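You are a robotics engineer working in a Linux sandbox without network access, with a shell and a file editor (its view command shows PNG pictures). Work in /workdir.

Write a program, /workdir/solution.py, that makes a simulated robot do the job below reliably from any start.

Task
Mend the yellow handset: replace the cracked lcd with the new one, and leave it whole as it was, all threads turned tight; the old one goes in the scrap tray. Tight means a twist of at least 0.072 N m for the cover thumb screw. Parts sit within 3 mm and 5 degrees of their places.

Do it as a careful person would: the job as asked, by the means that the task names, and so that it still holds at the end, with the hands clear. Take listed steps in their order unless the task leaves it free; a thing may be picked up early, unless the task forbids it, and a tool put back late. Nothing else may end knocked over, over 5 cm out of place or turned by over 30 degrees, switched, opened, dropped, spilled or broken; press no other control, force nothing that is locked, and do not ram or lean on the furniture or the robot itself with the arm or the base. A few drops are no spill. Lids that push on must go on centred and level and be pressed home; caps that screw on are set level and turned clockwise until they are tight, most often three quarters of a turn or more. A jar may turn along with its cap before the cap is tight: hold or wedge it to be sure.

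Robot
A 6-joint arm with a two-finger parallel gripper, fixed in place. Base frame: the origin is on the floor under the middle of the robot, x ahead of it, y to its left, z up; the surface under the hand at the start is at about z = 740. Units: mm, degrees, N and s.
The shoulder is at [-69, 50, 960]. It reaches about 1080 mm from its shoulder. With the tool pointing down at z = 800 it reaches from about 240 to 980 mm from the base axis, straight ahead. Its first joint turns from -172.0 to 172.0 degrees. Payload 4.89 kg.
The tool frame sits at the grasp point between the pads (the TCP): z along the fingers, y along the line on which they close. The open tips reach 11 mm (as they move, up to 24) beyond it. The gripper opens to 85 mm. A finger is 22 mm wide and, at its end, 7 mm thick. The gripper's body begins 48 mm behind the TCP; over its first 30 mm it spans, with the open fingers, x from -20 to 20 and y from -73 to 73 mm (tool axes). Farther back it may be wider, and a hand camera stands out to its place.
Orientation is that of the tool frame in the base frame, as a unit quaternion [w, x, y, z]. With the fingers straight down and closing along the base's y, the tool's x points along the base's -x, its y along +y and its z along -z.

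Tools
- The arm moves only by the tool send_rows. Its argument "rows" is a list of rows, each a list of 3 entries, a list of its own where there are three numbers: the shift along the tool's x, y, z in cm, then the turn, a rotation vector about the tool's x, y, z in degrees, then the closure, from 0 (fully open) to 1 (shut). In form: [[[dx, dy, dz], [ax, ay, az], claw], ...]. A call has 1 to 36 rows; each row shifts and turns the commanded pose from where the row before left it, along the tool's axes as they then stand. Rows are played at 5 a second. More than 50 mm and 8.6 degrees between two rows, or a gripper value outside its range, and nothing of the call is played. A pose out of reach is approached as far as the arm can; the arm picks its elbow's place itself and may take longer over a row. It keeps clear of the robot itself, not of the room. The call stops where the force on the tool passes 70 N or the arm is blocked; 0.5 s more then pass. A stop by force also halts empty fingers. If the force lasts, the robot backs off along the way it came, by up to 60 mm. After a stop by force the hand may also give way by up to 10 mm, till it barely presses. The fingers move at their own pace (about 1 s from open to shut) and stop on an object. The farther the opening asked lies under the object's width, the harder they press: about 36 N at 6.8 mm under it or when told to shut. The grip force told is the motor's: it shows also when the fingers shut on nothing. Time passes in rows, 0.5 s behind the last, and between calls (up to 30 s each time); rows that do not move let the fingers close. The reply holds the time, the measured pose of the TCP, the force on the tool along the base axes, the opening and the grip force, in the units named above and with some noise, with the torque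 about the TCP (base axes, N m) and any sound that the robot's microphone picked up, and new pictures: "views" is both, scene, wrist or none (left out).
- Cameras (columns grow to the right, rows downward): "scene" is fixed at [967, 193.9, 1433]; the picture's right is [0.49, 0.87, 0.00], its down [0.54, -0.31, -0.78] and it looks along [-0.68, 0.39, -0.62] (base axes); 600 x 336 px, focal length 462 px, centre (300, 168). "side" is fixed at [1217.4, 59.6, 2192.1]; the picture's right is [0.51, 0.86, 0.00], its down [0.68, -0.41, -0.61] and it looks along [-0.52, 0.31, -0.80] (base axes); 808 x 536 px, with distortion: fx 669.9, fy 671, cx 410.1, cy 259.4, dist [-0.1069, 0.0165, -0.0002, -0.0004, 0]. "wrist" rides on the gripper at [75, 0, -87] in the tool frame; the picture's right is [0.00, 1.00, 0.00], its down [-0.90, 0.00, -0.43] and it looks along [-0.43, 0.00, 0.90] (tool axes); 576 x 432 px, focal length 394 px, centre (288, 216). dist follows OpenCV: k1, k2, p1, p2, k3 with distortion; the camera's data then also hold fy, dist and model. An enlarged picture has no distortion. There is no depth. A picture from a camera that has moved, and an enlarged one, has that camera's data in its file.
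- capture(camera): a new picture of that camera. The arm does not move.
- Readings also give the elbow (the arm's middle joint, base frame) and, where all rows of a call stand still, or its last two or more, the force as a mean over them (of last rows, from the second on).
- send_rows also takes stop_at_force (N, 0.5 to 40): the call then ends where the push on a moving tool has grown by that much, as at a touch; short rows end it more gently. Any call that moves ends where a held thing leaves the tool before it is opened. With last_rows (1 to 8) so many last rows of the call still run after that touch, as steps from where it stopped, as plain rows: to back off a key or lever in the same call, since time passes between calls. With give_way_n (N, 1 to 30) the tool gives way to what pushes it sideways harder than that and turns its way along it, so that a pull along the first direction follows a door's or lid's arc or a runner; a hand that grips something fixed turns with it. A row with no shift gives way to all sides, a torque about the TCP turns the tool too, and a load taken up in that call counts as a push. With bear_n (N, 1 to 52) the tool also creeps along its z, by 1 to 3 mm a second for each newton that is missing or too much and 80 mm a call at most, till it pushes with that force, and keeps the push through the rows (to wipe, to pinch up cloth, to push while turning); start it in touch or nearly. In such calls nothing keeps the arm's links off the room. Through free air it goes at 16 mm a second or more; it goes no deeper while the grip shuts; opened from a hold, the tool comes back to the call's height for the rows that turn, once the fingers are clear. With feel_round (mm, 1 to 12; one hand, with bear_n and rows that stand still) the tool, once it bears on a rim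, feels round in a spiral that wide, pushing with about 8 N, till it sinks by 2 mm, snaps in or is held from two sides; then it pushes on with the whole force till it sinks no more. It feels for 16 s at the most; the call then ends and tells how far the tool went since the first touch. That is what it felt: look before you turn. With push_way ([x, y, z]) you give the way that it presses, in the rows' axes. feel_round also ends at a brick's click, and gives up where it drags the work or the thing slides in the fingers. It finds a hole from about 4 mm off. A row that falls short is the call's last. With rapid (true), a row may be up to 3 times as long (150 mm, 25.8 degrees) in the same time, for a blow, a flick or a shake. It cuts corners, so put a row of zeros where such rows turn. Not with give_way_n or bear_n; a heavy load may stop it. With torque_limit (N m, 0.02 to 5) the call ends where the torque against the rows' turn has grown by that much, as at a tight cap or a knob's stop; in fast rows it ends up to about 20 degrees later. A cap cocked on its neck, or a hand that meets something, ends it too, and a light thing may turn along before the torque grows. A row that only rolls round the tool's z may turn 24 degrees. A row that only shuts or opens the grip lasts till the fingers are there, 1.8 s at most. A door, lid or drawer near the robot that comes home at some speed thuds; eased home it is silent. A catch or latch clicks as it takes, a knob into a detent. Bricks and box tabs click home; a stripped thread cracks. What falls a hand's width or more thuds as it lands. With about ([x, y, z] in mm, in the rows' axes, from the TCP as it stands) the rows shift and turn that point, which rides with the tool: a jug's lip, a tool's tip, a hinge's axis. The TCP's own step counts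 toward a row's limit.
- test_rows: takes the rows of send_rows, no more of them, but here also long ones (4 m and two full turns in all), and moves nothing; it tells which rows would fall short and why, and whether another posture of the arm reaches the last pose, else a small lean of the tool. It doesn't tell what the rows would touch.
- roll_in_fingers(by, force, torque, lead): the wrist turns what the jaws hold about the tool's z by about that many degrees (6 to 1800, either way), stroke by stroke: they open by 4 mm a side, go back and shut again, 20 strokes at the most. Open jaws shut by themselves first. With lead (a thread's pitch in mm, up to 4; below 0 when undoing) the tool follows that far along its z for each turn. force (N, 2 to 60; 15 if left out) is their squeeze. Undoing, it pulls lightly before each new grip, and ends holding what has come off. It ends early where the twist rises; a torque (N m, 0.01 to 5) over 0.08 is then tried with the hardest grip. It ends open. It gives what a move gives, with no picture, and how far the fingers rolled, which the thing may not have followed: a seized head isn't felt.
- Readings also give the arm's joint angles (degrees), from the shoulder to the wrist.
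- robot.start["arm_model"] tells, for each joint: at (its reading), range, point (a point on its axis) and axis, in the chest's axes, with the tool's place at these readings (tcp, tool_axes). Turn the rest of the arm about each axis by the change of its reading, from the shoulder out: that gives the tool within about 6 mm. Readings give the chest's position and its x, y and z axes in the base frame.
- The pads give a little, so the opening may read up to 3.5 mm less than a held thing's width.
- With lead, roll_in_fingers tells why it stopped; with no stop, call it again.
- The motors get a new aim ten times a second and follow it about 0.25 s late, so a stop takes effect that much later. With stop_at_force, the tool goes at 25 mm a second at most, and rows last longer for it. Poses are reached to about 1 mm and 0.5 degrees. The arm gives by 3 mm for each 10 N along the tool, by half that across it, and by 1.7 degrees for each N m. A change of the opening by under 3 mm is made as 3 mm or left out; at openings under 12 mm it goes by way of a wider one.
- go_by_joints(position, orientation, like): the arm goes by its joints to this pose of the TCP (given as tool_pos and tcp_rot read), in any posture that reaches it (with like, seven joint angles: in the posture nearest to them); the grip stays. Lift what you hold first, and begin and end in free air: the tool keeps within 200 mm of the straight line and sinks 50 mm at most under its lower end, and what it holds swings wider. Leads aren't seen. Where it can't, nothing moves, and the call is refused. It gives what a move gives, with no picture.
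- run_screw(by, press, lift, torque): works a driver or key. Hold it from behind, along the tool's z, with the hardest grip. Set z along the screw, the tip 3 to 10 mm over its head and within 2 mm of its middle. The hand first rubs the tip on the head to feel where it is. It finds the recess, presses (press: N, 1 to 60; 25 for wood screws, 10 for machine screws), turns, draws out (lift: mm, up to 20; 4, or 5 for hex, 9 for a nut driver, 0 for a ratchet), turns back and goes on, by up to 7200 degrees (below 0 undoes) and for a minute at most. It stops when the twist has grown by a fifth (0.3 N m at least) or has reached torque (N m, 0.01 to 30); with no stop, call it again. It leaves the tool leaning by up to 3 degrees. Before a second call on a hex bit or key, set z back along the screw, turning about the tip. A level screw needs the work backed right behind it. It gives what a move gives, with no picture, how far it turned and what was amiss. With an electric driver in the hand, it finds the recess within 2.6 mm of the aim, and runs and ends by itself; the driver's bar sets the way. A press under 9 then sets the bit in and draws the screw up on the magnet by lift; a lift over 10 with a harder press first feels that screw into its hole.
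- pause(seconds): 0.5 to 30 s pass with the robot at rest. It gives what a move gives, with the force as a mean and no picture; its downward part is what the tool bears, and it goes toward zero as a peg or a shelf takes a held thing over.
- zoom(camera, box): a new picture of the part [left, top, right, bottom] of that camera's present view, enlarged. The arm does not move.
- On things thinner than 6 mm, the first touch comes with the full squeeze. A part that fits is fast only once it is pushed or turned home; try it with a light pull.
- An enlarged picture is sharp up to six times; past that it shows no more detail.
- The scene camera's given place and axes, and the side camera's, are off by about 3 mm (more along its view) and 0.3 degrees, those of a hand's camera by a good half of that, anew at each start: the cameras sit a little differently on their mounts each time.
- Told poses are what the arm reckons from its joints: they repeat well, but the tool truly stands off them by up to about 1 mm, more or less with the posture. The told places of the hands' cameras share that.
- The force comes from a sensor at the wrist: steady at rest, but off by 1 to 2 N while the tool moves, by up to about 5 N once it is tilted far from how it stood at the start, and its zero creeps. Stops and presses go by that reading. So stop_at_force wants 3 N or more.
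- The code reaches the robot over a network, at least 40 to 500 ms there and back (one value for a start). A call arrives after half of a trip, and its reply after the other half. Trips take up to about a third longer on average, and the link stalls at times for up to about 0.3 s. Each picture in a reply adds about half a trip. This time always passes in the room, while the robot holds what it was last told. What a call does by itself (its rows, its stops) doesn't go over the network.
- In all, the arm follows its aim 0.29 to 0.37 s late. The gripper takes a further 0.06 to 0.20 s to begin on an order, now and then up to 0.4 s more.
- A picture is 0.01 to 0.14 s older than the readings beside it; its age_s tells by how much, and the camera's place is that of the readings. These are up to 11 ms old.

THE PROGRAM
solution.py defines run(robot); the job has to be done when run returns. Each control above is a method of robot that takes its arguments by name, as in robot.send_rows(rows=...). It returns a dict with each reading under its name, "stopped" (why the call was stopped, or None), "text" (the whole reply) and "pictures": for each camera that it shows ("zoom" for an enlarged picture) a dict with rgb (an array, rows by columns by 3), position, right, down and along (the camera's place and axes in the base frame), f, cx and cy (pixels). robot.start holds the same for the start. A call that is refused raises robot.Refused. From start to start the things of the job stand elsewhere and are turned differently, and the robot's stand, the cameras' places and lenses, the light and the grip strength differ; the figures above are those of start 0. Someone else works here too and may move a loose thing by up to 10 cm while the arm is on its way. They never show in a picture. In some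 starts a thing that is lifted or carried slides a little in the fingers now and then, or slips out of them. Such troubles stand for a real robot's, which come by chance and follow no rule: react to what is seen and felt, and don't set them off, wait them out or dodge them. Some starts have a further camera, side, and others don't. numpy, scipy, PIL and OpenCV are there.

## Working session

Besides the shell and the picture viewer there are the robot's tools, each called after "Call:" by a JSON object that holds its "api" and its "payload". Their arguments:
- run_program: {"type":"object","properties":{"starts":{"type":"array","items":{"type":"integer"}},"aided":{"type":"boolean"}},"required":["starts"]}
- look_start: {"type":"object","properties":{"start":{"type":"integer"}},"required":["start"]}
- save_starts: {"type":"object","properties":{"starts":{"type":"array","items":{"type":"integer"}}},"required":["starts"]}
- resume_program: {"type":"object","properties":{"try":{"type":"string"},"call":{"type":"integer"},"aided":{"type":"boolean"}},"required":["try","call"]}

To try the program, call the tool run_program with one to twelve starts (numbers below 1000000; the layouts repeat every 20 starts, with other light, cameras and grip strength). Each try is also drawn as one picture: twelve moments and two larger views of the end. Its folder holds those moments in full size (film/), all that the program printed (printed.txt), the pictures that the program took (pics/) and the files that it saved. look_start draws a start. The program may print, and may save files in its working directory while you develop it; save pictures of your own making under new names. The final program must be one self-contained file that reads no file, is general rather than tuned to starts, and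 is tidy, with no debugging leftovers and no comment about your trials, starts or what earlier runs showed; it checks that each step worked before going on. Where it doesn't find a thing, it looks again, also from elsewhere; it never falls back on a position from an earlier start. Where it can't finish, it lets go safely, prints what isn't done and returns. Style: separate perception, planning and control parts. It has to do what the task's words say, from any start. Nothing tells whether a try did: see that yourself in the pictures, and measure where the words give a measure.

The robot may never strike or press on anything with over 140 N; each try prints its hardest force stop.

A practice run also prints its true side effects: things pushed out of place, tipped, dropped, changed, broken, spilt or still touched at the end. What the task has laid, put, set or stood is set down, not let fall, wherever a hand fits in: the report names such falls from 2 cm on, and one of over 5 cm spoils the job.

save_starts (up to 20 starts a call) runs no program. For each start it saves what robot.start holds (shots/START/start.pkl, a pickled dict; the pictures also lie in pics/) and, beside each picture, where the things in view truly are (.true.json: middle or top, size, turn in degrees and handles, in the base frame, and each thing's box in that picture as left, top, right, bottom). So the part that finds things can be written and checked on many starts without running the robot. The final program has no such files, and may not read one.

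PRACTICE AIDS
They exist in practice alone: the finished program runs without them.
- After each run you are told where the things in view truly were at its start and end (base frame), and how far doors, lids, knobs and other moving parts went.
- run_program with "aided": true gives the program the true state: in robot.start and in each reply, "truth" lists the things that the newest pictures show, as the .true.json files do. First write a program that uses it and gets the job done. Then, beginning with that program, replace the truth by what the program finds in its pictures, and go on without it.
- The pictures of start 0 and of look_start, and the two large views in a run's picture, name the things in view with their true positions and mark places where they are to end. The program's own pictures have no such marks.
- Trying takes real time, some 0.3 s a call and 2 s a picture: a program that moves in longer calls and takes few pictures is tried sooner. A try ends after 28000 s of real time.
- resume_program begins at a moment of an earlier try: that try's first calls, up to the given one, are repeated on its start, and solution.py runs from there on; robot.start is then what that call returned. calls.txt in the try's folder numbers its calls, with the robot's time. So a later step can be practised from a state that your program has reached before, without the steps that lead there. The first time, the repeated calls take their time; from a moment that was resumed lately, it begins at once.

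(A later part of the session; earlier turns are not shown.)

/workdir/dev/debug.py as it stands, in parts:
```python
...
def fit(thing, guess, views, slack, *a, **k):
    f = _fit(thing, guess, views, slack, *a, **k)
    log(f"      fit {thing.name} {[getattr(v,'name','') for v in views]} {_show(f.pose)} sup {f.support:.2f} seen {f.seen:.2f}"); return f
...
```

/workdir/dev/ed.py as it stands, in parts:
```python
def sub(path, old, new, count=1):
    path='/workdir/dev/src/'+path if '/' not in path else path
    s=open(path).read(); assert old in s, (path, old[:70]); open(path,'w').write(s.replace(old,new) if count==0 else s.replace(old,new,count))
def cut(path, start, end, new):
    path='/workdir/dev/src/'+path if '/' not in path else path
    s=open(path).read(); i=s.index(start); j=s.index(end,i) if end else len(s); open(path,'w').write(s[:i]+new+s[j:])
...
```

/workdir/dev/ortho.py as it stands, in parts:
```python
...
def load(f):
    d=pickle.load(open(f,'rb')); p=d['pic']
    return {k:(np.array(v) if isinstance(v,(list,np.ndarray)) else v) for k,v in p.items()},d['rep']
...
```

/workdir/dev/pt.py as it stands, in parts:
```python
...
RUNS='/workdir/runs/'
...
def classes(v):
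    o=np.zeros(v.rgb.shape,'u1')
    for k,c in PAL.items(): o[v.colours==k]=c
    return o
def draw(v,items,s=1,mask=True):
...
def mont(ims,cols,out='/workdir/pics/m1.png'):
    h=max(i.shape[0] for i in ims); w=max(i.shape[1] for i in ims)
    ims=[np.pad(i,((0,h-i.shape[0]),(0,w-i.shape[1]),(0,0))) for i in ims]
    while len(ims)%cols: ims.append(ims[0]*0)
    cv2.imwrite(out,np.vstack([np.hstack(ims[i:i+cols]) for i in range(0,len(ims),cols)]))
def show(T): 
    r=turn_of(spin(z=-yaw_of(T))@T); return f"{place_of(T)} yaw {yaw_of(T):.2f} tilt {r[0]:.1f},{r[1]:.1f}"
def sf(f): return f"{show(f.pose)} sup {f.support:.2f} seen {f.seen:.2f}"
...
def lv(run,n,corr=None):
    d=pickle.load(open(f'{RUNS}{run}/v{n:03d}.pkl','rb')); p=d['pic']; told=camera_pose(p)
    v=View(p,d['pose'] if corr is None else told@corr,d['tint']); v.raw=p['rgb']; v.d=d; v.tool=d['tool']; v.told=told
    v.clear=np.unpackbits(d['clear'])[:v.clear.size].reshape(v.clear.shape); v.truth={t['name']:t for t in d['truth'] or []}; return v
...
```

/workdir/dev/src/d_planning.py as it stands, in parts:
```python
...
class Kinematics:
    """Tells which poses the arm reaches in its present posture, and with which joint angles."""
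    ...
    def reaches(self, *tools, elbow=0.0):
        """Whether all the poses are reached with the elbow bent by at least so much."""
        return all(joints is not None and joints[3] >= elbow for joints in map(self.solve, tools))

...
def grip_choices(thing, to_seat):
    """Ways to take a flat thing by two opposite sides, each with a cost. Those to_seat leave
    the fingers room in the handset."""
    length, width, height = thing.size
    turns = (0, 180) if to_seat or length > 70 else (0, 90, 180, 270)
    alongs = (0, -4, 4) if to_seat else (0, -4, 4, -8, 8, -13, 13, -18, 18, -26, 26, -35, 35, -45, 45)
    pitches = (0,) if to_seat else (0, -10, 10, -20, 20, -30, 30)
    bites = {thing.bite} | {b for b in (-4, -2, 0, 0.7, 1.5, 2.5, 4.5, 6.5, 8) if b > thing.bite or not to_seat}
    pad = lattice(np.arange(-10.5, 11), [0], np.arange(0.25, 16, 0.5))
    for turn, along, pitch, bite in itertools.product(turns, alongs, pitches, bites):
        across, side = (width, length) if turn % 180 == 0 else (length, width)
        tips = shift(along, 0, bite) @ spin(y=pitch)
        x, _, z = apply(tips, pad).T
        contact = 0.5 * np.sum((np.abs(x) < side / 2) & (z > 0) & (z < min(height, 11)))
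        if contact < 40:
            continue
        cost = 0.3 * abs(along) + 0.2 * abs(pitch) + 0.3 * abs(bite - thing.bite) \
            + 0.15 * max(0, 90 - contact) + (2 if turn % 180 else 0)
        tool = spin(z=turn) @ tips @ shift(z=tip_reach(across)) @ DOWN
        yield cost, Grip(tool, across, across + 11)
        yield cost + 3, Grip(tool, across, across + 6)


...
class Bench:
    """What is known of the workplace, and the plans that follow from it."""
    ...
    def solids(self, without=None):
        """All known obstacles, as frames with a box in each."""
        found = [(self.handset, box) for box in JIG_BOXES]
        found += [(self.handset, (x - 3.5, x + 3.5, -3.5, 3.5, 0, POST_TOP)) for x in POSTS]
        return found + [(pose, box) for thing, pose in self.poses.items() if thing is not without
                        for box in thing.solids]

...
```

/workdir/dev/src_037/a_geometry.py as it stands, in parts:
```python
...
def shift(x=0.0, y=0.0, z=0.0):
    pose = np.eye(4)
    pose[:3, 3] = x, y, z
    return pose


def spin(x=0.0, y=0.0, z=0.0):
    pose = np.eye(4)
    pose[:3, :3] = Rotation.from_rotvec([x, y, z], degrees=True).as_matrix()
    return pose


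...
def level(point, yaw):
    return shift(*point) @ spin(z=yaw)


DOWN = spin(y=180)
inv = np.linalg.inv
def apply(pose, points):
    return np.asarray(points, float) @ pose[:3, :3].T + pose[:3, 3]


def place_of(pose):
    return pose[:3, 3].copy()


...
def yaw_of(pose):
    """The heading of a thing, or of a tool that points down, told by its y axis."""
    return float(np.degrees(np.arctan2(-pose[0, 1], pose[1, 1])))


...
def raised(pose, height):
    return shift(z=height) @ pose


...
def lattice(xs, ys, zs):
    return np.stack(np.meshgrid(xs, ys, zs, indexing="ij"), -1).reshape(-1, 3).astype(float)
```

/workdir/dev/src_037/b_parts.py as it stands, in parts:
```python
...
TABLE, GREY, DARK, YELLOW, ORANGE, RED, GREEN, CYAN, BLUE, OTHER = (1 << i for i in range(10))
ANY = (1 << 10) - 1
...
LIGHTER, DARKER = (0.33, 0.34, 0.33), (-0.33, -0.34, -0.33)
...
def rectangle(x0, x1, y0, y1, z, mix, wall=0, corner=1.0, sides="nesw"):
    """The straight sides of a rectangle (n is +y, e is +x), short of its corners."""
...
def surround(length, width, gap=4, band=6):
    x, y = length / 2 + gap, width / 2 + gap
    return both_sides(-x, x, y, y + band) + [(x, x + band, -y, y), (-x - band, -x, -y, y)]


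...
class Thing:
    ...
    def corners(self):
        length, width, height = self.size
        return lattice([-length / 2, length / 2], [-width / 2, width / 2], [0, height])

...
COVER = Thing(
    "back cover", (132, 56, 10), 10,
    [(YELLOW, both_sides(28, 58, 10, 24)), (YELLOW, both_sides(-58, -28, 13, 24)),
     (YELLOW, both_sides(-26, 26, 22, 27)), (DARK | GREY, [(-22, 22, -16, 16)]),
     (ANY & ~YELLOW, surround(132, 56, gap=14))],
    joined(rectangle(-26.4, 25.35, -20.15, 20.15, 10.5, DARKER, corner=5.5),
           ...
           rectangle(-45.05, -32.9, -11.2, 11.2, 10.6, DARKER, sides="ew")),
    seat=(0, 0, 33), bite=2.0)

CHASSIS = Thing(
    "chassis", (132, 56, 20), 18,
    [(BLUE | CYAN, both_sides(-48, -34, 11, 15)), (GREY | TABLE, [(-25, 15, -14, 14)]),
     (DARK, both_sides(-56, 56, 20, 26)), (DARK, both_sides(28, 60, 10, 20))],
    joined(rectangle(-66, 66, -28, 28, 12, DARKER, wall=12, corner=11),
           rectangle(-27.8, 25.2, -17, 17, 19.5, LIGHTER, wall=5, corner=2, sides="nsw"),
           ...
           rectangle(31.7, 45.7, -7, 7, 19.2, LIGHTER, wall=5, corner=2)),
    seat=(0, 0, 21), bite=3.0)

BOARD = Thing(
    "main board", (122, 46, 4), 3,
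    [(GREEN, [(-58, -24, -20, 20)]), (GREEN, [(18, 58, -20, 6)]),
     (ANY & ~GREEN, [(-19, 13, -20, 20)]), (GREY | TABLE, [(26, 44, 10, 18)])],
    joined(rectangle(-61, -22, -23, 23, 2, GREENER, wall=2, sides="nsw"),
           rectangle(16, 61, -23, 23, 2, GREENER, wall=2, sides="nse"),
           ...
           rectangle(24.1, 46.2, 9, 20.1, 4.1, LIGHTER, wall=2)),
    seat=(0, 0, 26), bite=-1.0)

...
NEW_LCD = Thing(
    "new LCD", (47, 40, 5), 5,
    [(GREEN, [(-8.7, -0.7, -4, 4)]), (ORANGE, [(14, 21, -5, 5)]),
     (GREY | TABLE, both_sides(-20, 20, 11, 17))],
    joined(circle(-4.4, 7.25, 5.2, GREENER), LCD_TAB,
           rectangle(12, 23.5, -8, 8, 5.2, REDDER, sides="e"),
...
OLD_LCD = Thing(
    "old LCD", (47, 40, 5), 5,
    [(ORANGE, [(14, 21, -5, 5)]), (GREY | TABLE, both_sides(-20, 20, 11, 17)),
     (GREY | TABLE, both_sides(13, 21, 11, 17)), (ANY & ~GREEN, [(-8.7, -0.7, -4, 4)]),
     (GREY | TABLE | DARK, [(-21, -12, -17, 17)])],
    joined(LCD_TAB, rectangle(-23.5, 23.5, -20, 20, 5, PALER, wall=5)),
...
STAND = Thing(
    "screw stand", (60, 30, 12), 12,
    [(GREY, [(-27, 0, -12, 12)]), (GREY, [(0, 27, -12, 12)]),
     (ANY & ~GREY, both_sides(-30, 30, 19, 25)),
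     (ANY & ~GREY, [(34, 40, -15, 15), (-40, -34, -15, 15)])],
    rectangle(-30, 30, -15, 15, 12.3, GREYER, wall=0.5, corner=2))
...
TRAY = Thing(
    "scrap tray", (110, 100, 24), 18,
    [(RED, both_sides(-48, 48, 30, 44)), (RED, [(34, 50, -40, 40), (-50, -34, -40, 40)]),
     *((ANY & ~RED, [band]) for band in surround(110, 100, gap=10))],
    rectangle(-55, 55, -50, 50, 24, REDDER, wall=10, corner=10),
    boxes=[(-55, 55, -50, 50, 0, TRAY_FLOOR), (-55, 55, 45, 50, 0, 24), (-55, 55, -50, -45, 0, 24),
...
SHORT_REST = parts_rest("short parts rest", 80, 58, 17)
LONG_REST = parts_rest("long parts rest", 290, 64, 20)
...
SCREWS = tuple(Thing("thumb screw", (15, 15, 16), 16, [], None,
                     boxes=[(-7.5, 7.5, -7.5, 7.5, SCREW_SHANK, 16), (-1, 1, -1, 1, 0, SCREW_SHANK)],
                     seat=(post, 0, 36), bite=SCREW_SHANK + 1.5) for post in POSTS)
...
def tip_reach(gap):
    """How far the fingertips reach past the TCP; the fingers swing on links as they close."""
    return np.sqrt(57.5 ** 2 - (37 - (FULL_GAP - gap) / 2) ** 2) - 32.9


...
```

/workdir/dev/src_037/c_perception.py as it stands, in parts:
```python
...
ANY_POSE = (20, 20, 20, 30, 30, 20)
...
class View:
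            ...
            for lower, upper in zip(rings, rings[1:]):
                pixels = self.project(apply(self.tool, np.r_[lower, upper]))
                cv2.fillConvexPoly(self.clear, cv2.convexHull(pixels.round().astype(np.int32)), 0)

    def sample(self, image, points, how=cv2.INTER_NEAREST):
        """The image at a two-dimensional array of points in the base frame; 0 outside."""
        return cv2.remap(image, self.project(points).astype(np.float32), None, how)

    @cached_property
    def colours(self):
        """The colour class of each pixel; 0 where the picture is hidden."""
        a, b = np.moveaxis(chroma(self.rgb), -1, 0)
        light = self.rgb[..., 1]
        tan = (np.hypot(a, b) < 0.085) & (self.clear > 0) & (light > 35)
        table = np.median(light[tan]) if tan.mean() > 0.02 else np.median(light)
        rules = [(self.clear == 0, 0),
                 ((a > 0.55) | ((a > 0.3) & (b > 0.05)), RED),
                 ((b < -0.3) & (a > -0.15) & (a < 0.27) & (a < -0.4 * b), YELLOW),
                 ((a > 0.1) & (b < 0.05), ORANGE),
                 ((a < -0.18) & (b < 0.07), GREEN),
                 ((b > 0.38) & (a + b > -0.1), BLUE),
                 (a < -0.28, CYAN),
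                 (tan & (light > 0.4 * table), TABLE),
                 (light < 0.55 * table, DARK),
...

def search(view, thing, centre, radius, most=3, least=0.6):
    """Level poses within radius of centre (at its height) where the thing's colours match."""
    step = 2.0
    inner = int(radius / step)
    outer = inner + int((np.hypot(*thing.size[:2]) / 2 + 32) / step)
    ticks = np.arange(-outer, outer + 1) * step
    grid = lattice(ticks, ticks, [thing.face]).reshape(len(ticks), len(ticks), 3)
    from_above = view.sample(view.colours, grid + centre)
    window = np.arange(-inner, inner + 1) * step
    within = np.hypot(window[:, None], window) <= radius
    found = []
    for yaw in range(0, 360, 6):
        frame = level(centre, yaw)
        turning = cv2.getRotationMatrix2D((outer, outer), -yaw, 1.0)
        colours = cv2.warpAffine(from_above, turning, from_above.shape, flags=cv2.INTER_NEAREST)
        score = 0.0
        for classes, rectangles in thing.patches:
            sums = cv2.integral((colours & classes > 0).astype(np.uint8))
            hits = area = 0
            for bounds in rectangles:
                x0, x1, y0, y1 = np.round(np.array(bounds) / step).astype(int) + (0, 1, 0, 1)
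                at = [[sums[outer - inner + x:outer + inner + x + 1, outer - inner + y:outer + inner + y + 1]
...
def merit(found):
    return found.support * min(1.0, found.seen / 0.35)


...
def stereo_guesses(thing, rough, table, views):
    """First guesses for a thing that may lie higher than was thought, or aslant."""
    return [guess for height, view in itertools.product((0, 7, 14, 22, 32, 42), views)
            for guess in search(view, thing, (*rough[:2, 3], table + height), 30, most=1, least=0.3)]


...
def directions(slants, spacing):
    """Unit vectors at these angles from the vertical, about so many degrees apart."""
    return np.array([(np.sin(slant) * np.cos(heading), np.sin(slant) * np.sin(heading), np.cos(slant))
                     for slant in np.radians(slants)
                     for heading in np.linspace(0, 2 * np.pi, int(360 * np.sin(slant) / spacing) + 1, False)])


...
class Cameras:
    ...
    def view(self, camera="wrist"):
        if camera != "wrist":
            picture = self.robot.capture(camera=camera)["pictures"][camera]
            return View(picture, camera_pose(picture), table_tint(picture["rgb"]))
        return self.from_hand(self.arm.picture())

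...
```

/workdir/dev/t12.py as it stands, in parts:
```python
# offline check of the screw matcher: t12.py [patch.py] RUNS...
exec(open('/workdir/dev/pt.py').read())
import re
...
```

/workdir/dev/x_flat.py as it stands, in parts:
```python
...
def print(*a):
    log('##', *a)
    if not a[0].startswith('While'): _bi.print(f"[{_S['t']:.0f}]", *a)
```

```bash
cd /workdir && cp -r dev/src dev/src_039 && cat dev/ed.py && cat > /tmp/e1.py <<'E'
exec(open('/workdir/dev/ed.py').read())
# true shapes
sub(B,"""    seat=(0, 0, 33), bite=2.0)""","""    boxes=[(-66, 66, -28, 28, 0, 7), (-64, 64, -26, 26, 0, 10)], seat=(0, 0, 33), bite=2.0)""")
sub(B,"""    seat=(0, 0, 21), bite=3.0)""","""    boxes=[(-66, 66, -28, 28, 0, 12), (-50, 46, -17, 17, 0, 20)], seat=(0, 0, 21), bite=3.0)""")
sub(B,"""    seat=(0, 0, 26), bite=-1.0)""","""    boxes=[(-61, 61, -23, 23, 0, 2.5), (-22, 16, -23, 23, 0, 4.2), (24, 46, 9, 20, 0, 4.2)],
    seat=(0, 0, 26), bite=-1.0)""")
sub(B,"""    @cached_property
    def hull(self):
        \"\"\"The corners of all its solids.\"\"\"
        return np.concatenate([lattice(box[:2], box[2:4], box[4:]) for box in self.solids])
""","""    @cached_property
    def hull(self):
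        \"\"\"The corners of all its solids.\"\"\"
        return np.concatenate([lattice(box[:2], box[2:4], box[4:]) for box in self.solids])

    def contains(self, points):
        return np.any([np.all((points > box[::2]) & (points < box[1::2]), axis=-1) for box in self.solids], axis=0)
""")
cut(D,"    length, width, height = thing.size\n    turns =","        cost = 0.3 * abs(along)","""    length, width, _ = thing.size
    turns = (0, 180) if to_seat or length > 70 else (0, 90, 180, 270)
    alongs = (0, -4, 4) if to_seat else (0, -4, 4, -8, 8, -13, 13, -18, 18, -26, 26, -35, 35, -45, 45)
    pitches = (0,) if to_seat else (0, -10, 10, -20, 20, -30, 30)
    bites = {thing.bite} | {b for b in (-4, -2, 0, 0.7, 1.5, 2.5, 4.5, 6.5) if b > thing.bite or not to_seat}
    pad = lattice(np.arange(-10.5, 11), [0], np.arange(0.25, 16, 0.5))
    for turn, along, pitch, bite in itertools.product(turns, alongs, pitches, bites):
        across = length if turn % 180 else width
        tips = spin(z=turn) @ shift(along, 0, bite) @ spin(y=pitch)
        contact = 0.5 * thing.contains(apply(tips, pad + (0, across / 2 - 0.5, 0))).sum()
        if contact < 38:
            continue
""")
sub(D,"tool = spin(z=turn) @ tips @ shift(z=tip_reach(across)) @ DOWN","tool = tips @ shift(z=tip_reach(across)) @ DOWN")
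E
python /tmp/e1.py && grep -n "def grip_choices" -A 24 dev/src/d_planning.py
```

```text
def sub(path, old, new, count=1):
    path='/workdir/dev/src/'+path if '/' not in path else path
    s=open(path).read(); assert old in s, (path, old[:70]); open(path,'w').write(s.replace(old,new) if count==0 else s.replace(old,new,count))
def cut(path, start, end, new):
    path='/workdir/dev/src/'+path if '/' not in path else path
    s=open(path).read(); i=s.index(start); j=s.index(end,i) if end else len(s); open(path,'w').write(s[:i]+new+s[j:])
A,B,C,D,E,F='a_geometry.py b_parts.py c_perception.py d_planning.py e_control.py f_job.py'.split()
90:def grip_choices(thing, to_seat):
91-    """Ways to take a flat thing by two opposite sides, each with a cost. Those to_seat leave
92-    the fingers room in the handset."""
93-    length, width, _ = thing.size
94-    turns = (0, 180) if to_seat or length > 70 else (0, 90, 180, 270)
95-    alongs = (0, -4, 4) if to_seat else (0, -4, 4, -8, 8, -13, 13, -18, 18, -26, 26, -35, 35, -45, 45)
96-    pitches = (0,) if to_seat else (0, -10, 10, -20, 20, -30, 30)
97-    bites = {thing.bite} | {b for b in (-4, -2, 0, 0.7, 1.5, 2.5, 4.5, 6.5) if b > thing.bite or not to_seat}
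98-    pad = lattice(np.arange(-10.5, 11), [0], np.arange(0.25, 16, 0.5))
99-    for turn, along, pitch, bite in itertools.product(turns, alongs, pitches, bites):
100-        across = length if turn % 180 else width
101-        tips = spin(z=turn) @ shift(along, 0, bite) @ spin(y=pitch)
102-        contact = 0.5 * thing.contains(apply(tips, pad + (0, across / 2 - 0.5, 0))).sum()
103-        if contact < 38:
104-            continue
105-        cost = 0.3 * abs(along) + 0.2 * abs(pitch) + 0.3 * abs(bite - thing.bite) \
106-            + 0.15 * max(0, 90 - contact) + (2 if turn % 180 else 0)
107-        tool = tips @ shift(z=tip_reach(across)) @ DOWN
108-        yield cost, Grip(tool, across, across + 11)
109-        yield cost + 3, Grip(tool, across, across + 6)
110-
111-
112-def turning_grips(screw, slant, goal, clearance):
113-    """Ways to take a fallen screw across its head so that the hand can turn it from its slant
114-    to the goal, each with a cost. There the fingertips must be so much higher than its lowest point."""
```

```bash
cd /workdir && cat > /tmp/v.py <<'E'
exec(open('/workdir/dev/pt.py').read())
import re
ims=[]
for s in range(100,112):
    run=f'039_start{s}'
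    st=sorted(glob.glob(RUNS+run+'/state_c*.pkl'),key=lambda f:int(re.findall(r'c(\d+)\.pkl',f)[0]))
    d=next(d for d in (pickle.load(open(f,'rb')) for f in st) if d['S']['step']==4)
    b=d['bench']; H=b['handset']; kin=Kinematics.__new__(Kinematics); vars(kin).update(d['kin'])
    B=Bench(kin,H); im=np.zeros(b['bare'].shape+(3,),'u1'); im[b['bare']]=200
    ALL=(COVER, CHASSIS, BOARD, NEW_LCD, OLD_LCD, STAND, TRAY, SHORT_REST, LONG_REST, *SCREWS)
    for i in range(0,len(B.XS),4):
        for j in range(0,len(B.YS),4):
            t=level(B.cells[i,j]+(0,0,25),yaw_of(H))@DOWN
            if not kin.reaches(t,raised(t,130),elbow=30): im[i:i+2,j:j+2]=(0,0,255)
    im=cv2.resize(np.ascontiguousarray(im.transpose(1,0,2)[::-1]),None,fx=2,fy=2,interpolation=0)
    for k,p in b['poses'].items():
        th=ALL[k[1]]; c=apply(inv(H)@p,th.corners[[0,2,6,4]]); cv2.polylines(im,[np.c_[(c[:,0]+400)/2,(120-c[:,1])/2].astype('i4')],True,(255,80,0),1)
    cv2.putText(im,str(s),(5,215),0,0.6,(0,255,0),2)
    ims.append(np.pad(im,((2,2),(2,2),(0,0)),constant_values=255))
mont(ims,3)
E
python /tmp/v.py
```

```text
(no output)
```

View /workdir/pics/m1.png

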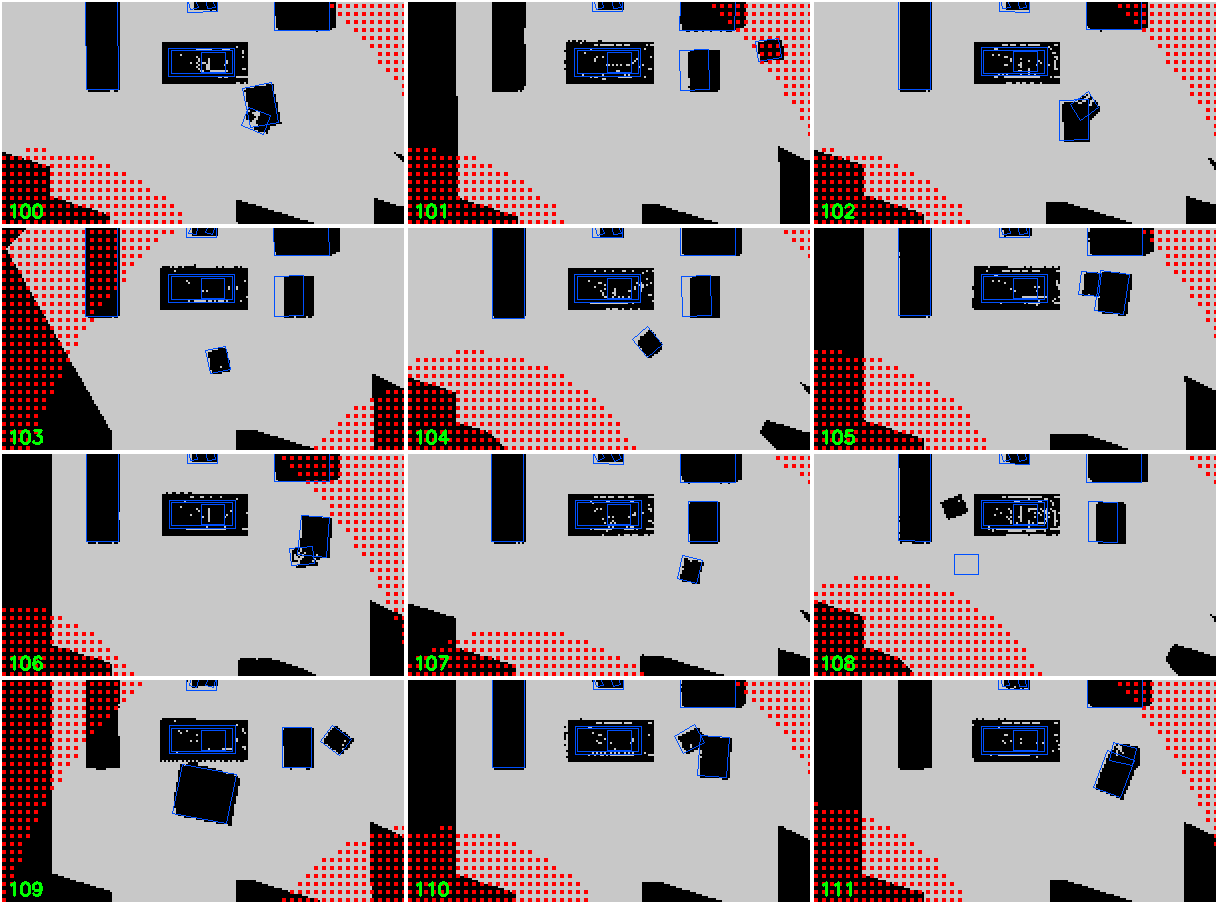

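```bash
cd /workdir && cat > /tmp/e2.py <<'E'
exec(open('/workdir/dev/ed.py').read())
sub(C,'''def search(view, thing, centre, radius, most=3, least=0.6):
    """Level poses within radius of centre (at its height) where the thing's colours match."""
    step = 2.0
''','''def search(view, thing, centre, radius, most=3, least=0.6, lean=(0, 0)):
    """Poses within radius of centre where the thing's colours match. They lie in a plane through
    the centre that is level, or leans by a rotation vector."""
    step, plane = 2.0, shift(*centre) @ spin(*lean)
''')
sub(C,"view.sample(view.colours, grid + centre)","view.sample(view.colours, apply(plane, grid))")
sub(C,"frame = level(centre, yaw)\n        turning","frame = plane @ spin(z=yaw)\n        turning")
E
python /tmp/e2.py; grep -A60 "INJECT chassis 13" runs/039_start106/log.txt | grep -E "view|fit |survey" | cut -c1-150 | head -20; grep -A60 "INJECT old" runs/039_start110/log.txt | grep -E "view|fit |survey" | cut -c1-150 | head; for s in 101 109 111; do grep "fit long" runs/039_start$s/log.txt | head -3 | cut -c1-150; done
cat > /tmp/v.py <<'E'
exec(open('/workdir/dev/pt.py').read())
vs=[lv('039_start106',n) for n in (101,102)]
print(vs[0].truth.get('handset chassis'), show(vs[0].d['poses'].get('chassis',np.eye(4))))
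g=vs[0].d['poses']['chassis']; table=vs[0].d['handset'][2,3]
for v in vs:
    print([show(p) for p in search(v,CHASSIS,place_of(g),130,least=0.2)])
t=time.time()
for v in vs:
  for h in (20,):
    for u in directions([90],46):
        for sl in (30,55):
            for p in search(v,CHASSIS,(*g[:2,3],table+h),60,most=1,least=0.4,lean=u[:2]*sl):
                print(u[:2],sl,show(p),'->',sf(fit(CHASSIS,p,vs,ANY_POSE)))
print(time.time()-t)
mont([draw(v,[],mask=False) for v in vs]+[draw(lv('039_start110',n),[],mask=False) for n in (53,54)],2)
E
python /tmp/v.py
```

```text
[ 932.1 c393]   view v101 wrist
[ 935.2 c395]   view v102 wrist
[ 935.2 c395]       fit chassis ['v101', 'v102'] [487.08 553.82 750.09] y0.35 t8.3,3.0 sup 0.26 seen 0.64
[ 938.9 c397]   view v103 wrist
[ 942.0 c399]   view v104 wrist
[ 942.0 c399]       fit chassis ['v103', 'v104'] [456.44 508.99 734.9 ] y-3.14 t9.9,0.3 sup 0.39 seen 0.64
[ 942.0 c399]       fit chassis ['v103', 'v104'] [451.78 501.29 743.  ] y-0.54 t-12.8,4.4 sup 0.34 seen 0.64
[ 942.0 c399]       fit chassis ['v103', 'v104'] [452.84 508.01 748.84] y-3.50 t14.0,-1.8 sup 0.34 seen 0.64
[ 942.0 c399]       fit chassis ['v103', 'v104'] [451.8  501.33 743.13] y-0.25 t-12.8,2.9 sup 0.30 seen 0.64
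[ 942.0 c399]       fit chassis ['v103', 'v104'] [448.78 506.59 754.26] y0.40 t-1.7,-0.9 sup 0.29 seen 0.57
[ 942.0 c399]       fit chassis ['v103', 'v104'] [447.24 506.09 757.06] y-2.20 t21.0,3.2 sup 0.33 seen 0.62
[ 942.0 c399]       fit chassis ['v103', 'v104'] [445.15 508.22 762.97] y-2.88 t21.2,4.2 sup 0.44 seen 0.62
[ 942.0 c399]       fit chassis ['v103', 'v104'] [449.22 504.94 759.  ] y-0.16 t6.7,-1.8 sup 0.18 seen 0.64
[ 942.0 c399]       fit chassis ['v103', 'v104'] [442.53 501.9  774.17] y-0.69 t14.2,2.6 sup 0.26 seen 0.61
[ 942.0 c399]       fit chassis ['v103', 'v104'] [447.41 504.83 771.65] y-3.31 t-15.5,-3.1 sup 0.28 seen 0.60
[ 942.0 c399]       fit chassis ['v103', 'v104'] [442.77 501.14 773.81] y0.03 t8.7,0.5 sup 0.25 seen 0.61
[ 942.0 c399]       fit chassis ['v103', 'v104'] [446.35 505.7  778.54] y-4.02 t-12.8,-5.9 sup 0.28 seen 0.64
[ 942.0 c399]       fit chassis ['v103', 'v104'] [456.48 508.98 734.88] y-3.12 t9.8,0.3 sup 0.39 seen 0.64
[ 942.0 c399]       fit chassis ['v103', 'v104'] [451.18 501.3  743.11] y-0.49 t-12.9,4.4 sup 0.34 seen 0.64
[ 942.0 c399]       fit chassis ['v103', 'v104'] [452.81 508.02 748.87] y-3.54 t14.1,-1.7 sup 0.35 seen 0.64
[ 594.5 c233]   view v053 wrist
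[ 597.8 c235]   view v054 wrist
[ 597.8 c235]       fit scrap tray ['v053', 'v054'] [589.85 669.74 739.6 ] y-0.01 t0.0,-0.0 sup 1.00 seen 0.71
[ 601.4 c237]   view v055 wrist
[ 604.8 c239]   view v056 wrist
[ 604.8 c239]       fit old LCD ['v055', 'v056'] [574.3  658.75 739.62] y-0.19 t0.0,0.0 sup 0.00 seen 0.59
[ 609.2 c241]   view v057 wrist
[ 612.4 c243]   view v058 wrist
[ 612.4 c243]       fit old LCD ['v057', 'v058'] [520.67 538.97 740.14] y27.91 t-0.8,-2.6 sup 0.38 seen 0.70
[ 612.4 c243]       fit old LCD ['v057', 'v058'] [520.64 538.96 740.19] y27.87 t-0.9,-2.5 sup 0.38 seen 0.70
[  35.5 c15]       fit long parts rest ['v006'] [238.77 575.49 739.82] y66.37 t0.0,0.0 sup 0.04 seen 1.00
[  35.5 c15]       fit long parts rest ['v006'] [611.5  486.39 739.82] y91.23 t-0.0,-0.0 sup 0.18 seen 0.59
[  41.7 c17]       fit long parts rest ['v007'] [626.07 433.61 739.82] y89.91 t-0.0,-0.0 sup 0.34 seen 0.59
[  40.0 c15]       fit long parts rest ['v006'] [616.33 658.51 739.72] y156.82 t-0.0,0.0 sup 0.05 seen 1.00
[  40.0 c15]       fit long parts rest ['v006'] [543.28 289.63 739.72] y1.13 t-0.0,0.0 sup 0.18 seen 0.59
[  46.3 c17]       fit long parts rest ['v007'] [485.37 272.96 739.72] y0.15 t0.0,0.0 sup 0.33 seen 0.59
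[  34.1 c15]       fit long parts rest ['v006'] [292.1  524.16 739.82] y66.35 t-0.0,0.0 sup 0.04 seen 1.00
[  40.3 c17]       fit long parts rest ['v007'] [663.33 375.22 739.82] y68.22 t-0.0,0.0 sup 0.19 seen 0.59
[  45.2 c19]       fit long parts rest ['v008'] [668.75 385.27 739.82] y68.02 t-0.0,0.0 sup 0.20 seen 0.59
{'name': 'handset chassis', 'centre': [451.0, 509.0, 762.0], 'size': [132.0, 56.0, 14.0], 'yaw': -3.0, 'tilt': 34, 'foot_top_z': [740.0, 783.0]} [490.38 553.21 739.32] yaw -0.16 tilt 0.0,0.0
['[450.38 505.21 739.32] yaw -0.00 tilt 0.0,0.0', '[544.65 509.54 739.32] yaw -168.00 tilt 0.0,0.0']
['[453.84 499.09 739.32] yaw 6.00 tilt 0.0,0.0']
[1. 0.] 30 [454.38 511.64 735.32] yaw -0.00 tilt 30.0,0.0 -> [452.06 508.89 732.11] yaw -3.16 tilt 33.7,-0.2 sup 0.40 seen 0.53
[1. 0.] 55 [455.25 526.64 721.38] yaw 20.33 tilt 52.9,-15.3 -> [454.29 526.41 720.29] yaw 13.41 tilt 53.1,-9.2 sup 0.09 seen 0.56
[0.71 0.71] 30 [446.65 512.94 760.74] yaw -4.11 tilt 20.4,22.0 -> [447.24 511.99 759.28] yaw -11.28 tilt 20.5,25.6 sup 0.15 seen 0.45
[-0.71 -0.71] 30 [457.18 504.41 765.69] yaw -4.11 tilt -20.4,-22.0 -> [454.01 503.99 772.91] yaw -7.92 tilt -30.0,-19.4 sup 0.35 seen 0.61
[-0.71 -0.71] 55 [455.18 506.12 771.32] yaw -9.69 tilt -37.7,-40.2 -> [456.99 506.07 771.08] yaw -12.33 tilt -37.8,-40.8 sup 0.17 seen 0.55
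[-0. -1.] 30 [459.21 505.21 741.32] yaw -0.00 tilt -0.0,-30.0 -> [458.97 505.79 740.33] yaw 2.35 tilt 9.2,-22.2 sup 0.25 seen 0.53
[-0. -1.] 55 [463.58 516.11 721.04] yaw -6.95 tilt 9.1,-54.3 -> [462.32 514.47 714.7 ] yaw -1.51 tilt 8.5,-58.6 sup 0.19 seen 0.53
[ 0.71 -0.71] 30 [460.77 510.84 729.93] yaw 9.96 tilt 18.1,-24.0 -> [459.73 507.71 726.88] yaw 11.29 tilt 30.4,-21.1 sup 0.35 seen 0.55
[ 0.71 -0.71] 55 [467.64 527.31 710.21] yaw 9.69 tilt 37.7,-40.2 -> [469.06 527.44 712.79] yaw 6.55 tilt 36.7,-38.3 sup 0.13 seen 0.60
[1. 0.] 30 [455.66 511.4  735.18] yaw 13.79 tilt 29.2,-6.7 -> [451.14 514.73 744.87] yaw 12.00 tilt 31.9,-5.3 sup 0.19 seen 0.56
[0.71 0.71] 30 [441.78 519.1  765.24] yaw -9.96 tilt 18.1,24.0 -> [440.85 519.08 762.94] yaw -7.23 tilt 18.8,19.7 sup 0.20 seen 0.45
[-0.71  0.71] 30 [445.05 527.47 788.34] yaw 21.19 tilt -12.9,27.1 -> [444.76 527.33 786.53] yaw 23.83 tilt -15.5,27.9 sup 0.14 seen 0.52
[-1.  0.] 30 [449.19 518.36 779.44] yaw 27.21 tilt -27.1,13.0 -> [449.98 519.78 777.29] yaw 28.19 tilt -27.8,13.5 sup 0.12 seen 0.60
[-0.71 -0.71] 30 [453.34 506.85 763.12] yaw -21.19 tilt -12.9,-27.1 -> [452.28 505.62 764.94] yaw -22.18 tilt -17.3,-37.6 sup 0.30 seen 0.68
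[-0.71 -0.71] 55 [454.97 506.55 770.67] yaw -28.71 tilt -20.3,-51.2 -> [454.95 505.44 765.05] yaw -24.43 tilt -15.3,-43.1 sup 0.29 seen 0.66
[-0. -1.] 30 [463.36 502.59 743.72] yaw -10.43 tilt 5.8,-29.4 -> [461.27 503.61 740.61] yaw -6.02 tilt 10.1,-28.3 sup 0.16 seen 0.61
[ 0.71 -0.71] 30 [460.01 510.83 729.62] yaw 4.11 tilt 20.4,-22.0 -> [458.   512.82 732.87] yaw -0.78 tilt 26.2,-15.3 sup 0.24 seen 0.53
2.531944751739502
```

View /workdir/pics/m1.png

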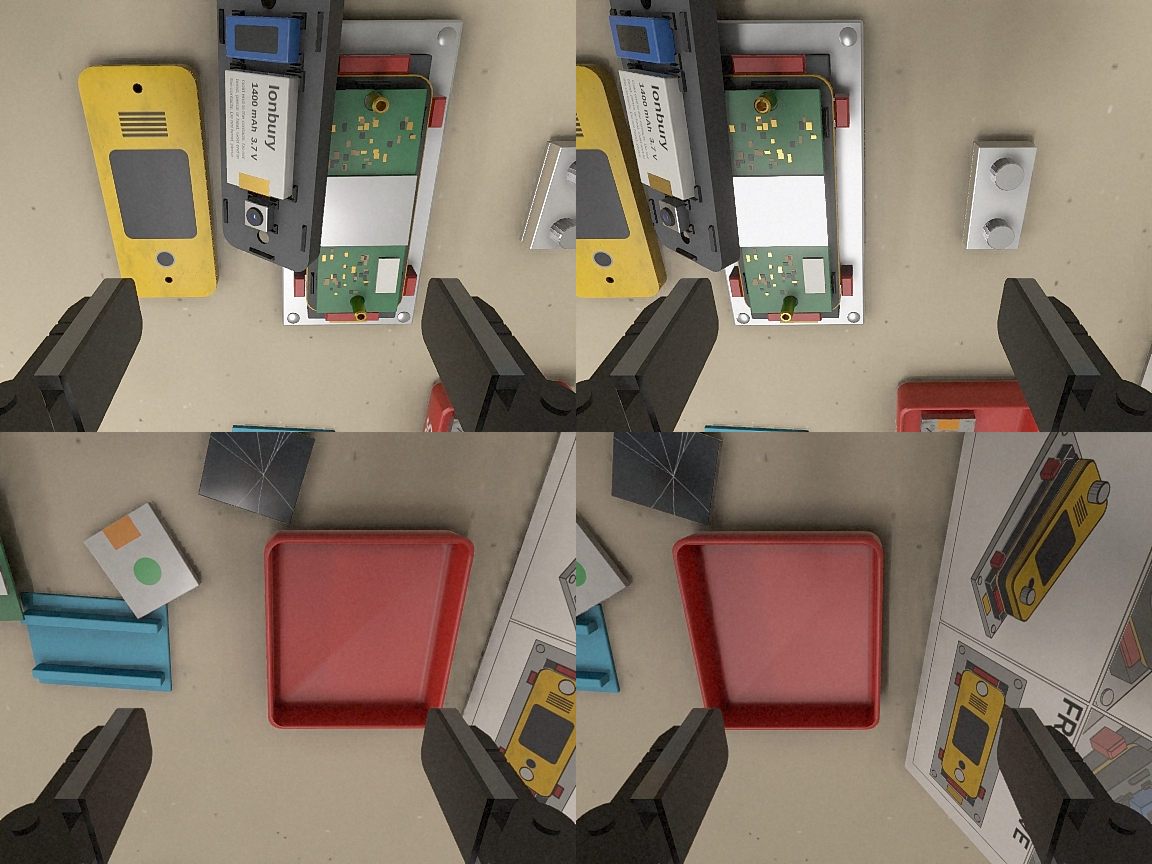

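```bash
cd /workdir && cp dev/src_039/c_perception.py dev/src/c_perception.py && cat > /tmp/v.py <<'E'
exec(open('/workdir/dev/pt.py').read())
vs=[lv('039_start106',n) for n in (103,104)]
table=vs[0].d['handset'][2,3]
rough=search(vs[0],CHASSIS,(490,553,table),130,least=0.4)[0]
G=stereo_guesses(CHASSIS,rough,table,vs); t=time.time()
for g in G:
    r=[]
    for tip in ((25,0),(-25,0),(50,0),(-50,0),(0,25),(0,-25)):
        f=fit(CHASSIS,g@shift(z=CHASSIS.face)@spin(*tip)@shift(z=-CHASSIS.face),vs,ANY_POSE); r.append(f)
    b=max(r,key=merit); print(show(g),np.array([merit(f) for f in r]),sf(b))
print(time.time()-t)
vs=[lv('039_start110',n) for n in (55,56)]
FACE=Thing("x",(47,40,5),5,[(DARK|GREY,[(-21,21,-18,18)]),(DARK,[(-21,21,-18,18)]),(ANY&~DARK&~YELLOW,surround(47,40))],rectangle(-23.5,23.5,-20,20,5,DARKER,wall=5))
print(vs[0].truth.get('cracked lcd'))
for v in vs+[lv('039_start110',n) for n in (53,54)]:
    for p in search(v,FACE,(560,650,table),130,least=0.3): print(show(p),sf(fit(FACE,p,vs,ANY_POSE)))
L=lv('039_start101',6)
mont([classes(v) for v in vs]+[classes(L),draw(L,[])],2)
E
python /tmp/v.py
```

```text
[454.   507.   739.32] yaw -0.00 tilt 0.0,0.0 [0.52 0.38 0.2  0.23 0.23 0.18] [454.31 513.52 741.07] yaw -3.47 tilt 32.8,1.0 sup 0.52 seen 0.47
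[454.   503.   739.32] yaw -0.00 tilt 0.0,0.0 [0.54 0.26 0.25 0.28 0.22 0.18] [448.94 512.74 750.52] yaw -6.45 tilt 33.6,7.2 sup 0.54 seen 0.47
[452.   507.   746.32] yaw -0.00 tilt 0.0,0.0 [0.52 0.39 0.29 0.2  0.2  0.17] [449.29 512.78 749.88] yaw -6.24 tilt 33.2,6.8 sup 0.52 seen 0.47
[452.   505.   746.32] yaw -0.00 tilt 0.0,0.0 [0.89 0.27 0.28 0.3  0.15 0.21] [450.27 512.04 755.83] yaw -3.30 tilt 34.1,0.3 sup 0.89 seen 0.47
[450.   505.   753.32] yaw -0.00 tilt 0.0,0.0 [0.89 0.3  0.25 0.26 0.18 0.16] [450.27 512.03 755.83] yaw -3.31 tilt 34.1,0.3 sup 0.89 seen 0.47
[450.44 502.6  753.32] yaw 6.00 tilt 0.0,0.0 [0.89 0.12 0.24 0.16 0.31 0.16] [450.27 512.03 755.83] yaw -3.32 tilt 34.0,0.3 sup 0.89 seen 0.47
[446.   503.   761.32] yaw -0.00 tilt 0.0,0.0 [0.5  0.31 0.3  0.22 0.16 0.28] [443.44 510.81 770.22] yaw -7.06 tilt 36.4,7.6 sup 0.50 seen 0.47
[448.   505.   761.32] yaw -0.00 tilt 0.0,0.0 [0.89 0.38 0.36 0.3  0.24 0.29] [450.27 512.03 755.83] yaw -3.31 tilt 34.1,0.3 sup 0.89 seen 0.47
[444.   501.   771.32] yaw -0.00 tilt 0.0,0.0 [0.34 0.33 0.18 0.15 0.26 0.23] [446.05 510.24 768.63] yaw 0.14 tilt 21.9,-0.1 sup 0.34 seen 0.59
[446.   505.   771.32] yaw -0.00 tilt 0.0,0.0 [0.35 0.39 0.19 0.38 0.19 0.22] [450.23 495.22 765.56] yaw -4.19 tilt -24.9,-2.6 sup 0.39 seen 0.47
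[440.   497.   781.32] yaw -0.00 tilt 0.0,0.0 [0.31 0.28 0.4  0.2  0.16 0.17] [443.61 509.78 778.9 ] yaw -5.15 tilt 37.9,3.8 sup 0.40 seen 0.47
[442.   507.   781.32] yaw -0.00 tilt 0.0,0.0 [0.32 0.36 0.22 0.32 0.17 0.28] [440.08 498.75 787.41] yaw -3.68 tilt -24.5,-0.9 sup 0.36 seen 0.53
5.439724445343018
{'name': 'cracked lcd', 'centre': [506.0, 616.0, 742.0], 'size': [47.0, 40.0, 5.0], 'yaw': -107.0, 'tilt': 180, 'foot_top_z': [740.0, 745.0]}
[507.74 618.61 739.32] yaw 72.00 tilt 0.0,0.0 [505.02 616.38 743.31] yaw 74.66 tilt -4.1,-8.6 sup 0.49 seen 0.88
[515.82 650.62 739.32] yaw -96.00 tilt 0.0,0.0 [511.45 652.62 753.98] yaw -89.23 tilt 10.9,12.7 sup 0.43 seen 0.88
[554.17 559.83 739.32] yaw 114.00 tilt 0.0,0.0 [557.11 559.48 740.16] yaw 115.34 tilt 11.4,15.8 sup 0.22 seen 0.54
[505.86 616.53 739.32] yaw 78.00 tilt 0.0,0.0 [505.09 616.21 742.96] yaw 74.66 tilt -4.1,-8.5 sup 0.52 seen 0.88
[544.45 779.07 739.32] yaw 150.00 tilt 0.0,0.0 [542.66 777.82 746.34] yaw 147.94 tilt 5.9,-7.2 sup 0.17 seen 0.43
[578.03 775.73 739.32] yaw 108.00 tilt 0.0,0.0 [584.95 779.39 733.06] yaw 116.00 tilt 4.9,0.5 sup 0.23 seen 0.43
[510.28 617.02 739.32] yaw 84.00 tilt 0.0,0.0 [506.   615.52 739.8 ] yaw 72.72 tilt -0.4,-0.6 sup 0.83 seen 0.75
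[528.63 645.98 739.32] yaw -138.00 tilt 0.0,0.0 [529.12 645.06 737.13] yaw -136.26 tilt -14.4,-4.2 sup 0.14 seen 0.62
[554.17 559.83 739.32] yaw 114.00 tilt 0.0,0.0 [557.11 559.48 740.16] yaw 115.34 tilt 11.4,15.8 sup 0.22 seen 0.54
[510.28 617.02 739.32] yaw 84.00 tilt 0.0,0.0 [506.   615.52 739.8 ] yaw 72.72 tilt -0.4,-0.6 sup 0.83 seen 0.75
[535.51 776.93 739.32] yaw 156.00 tilt 0.0,0.0 [538.21 773.88 738.64] yaw 149.13 tilt -0.6,8.6 sup 0.41 seen 0.37
[569.5  778.46 739.32] yaw -120.00 tilt 0.0,0.0 [571.67 780.56 737.57] yaw -125.33 tilt 7.6,-6.0 sup 0.32 seen 0.38
```

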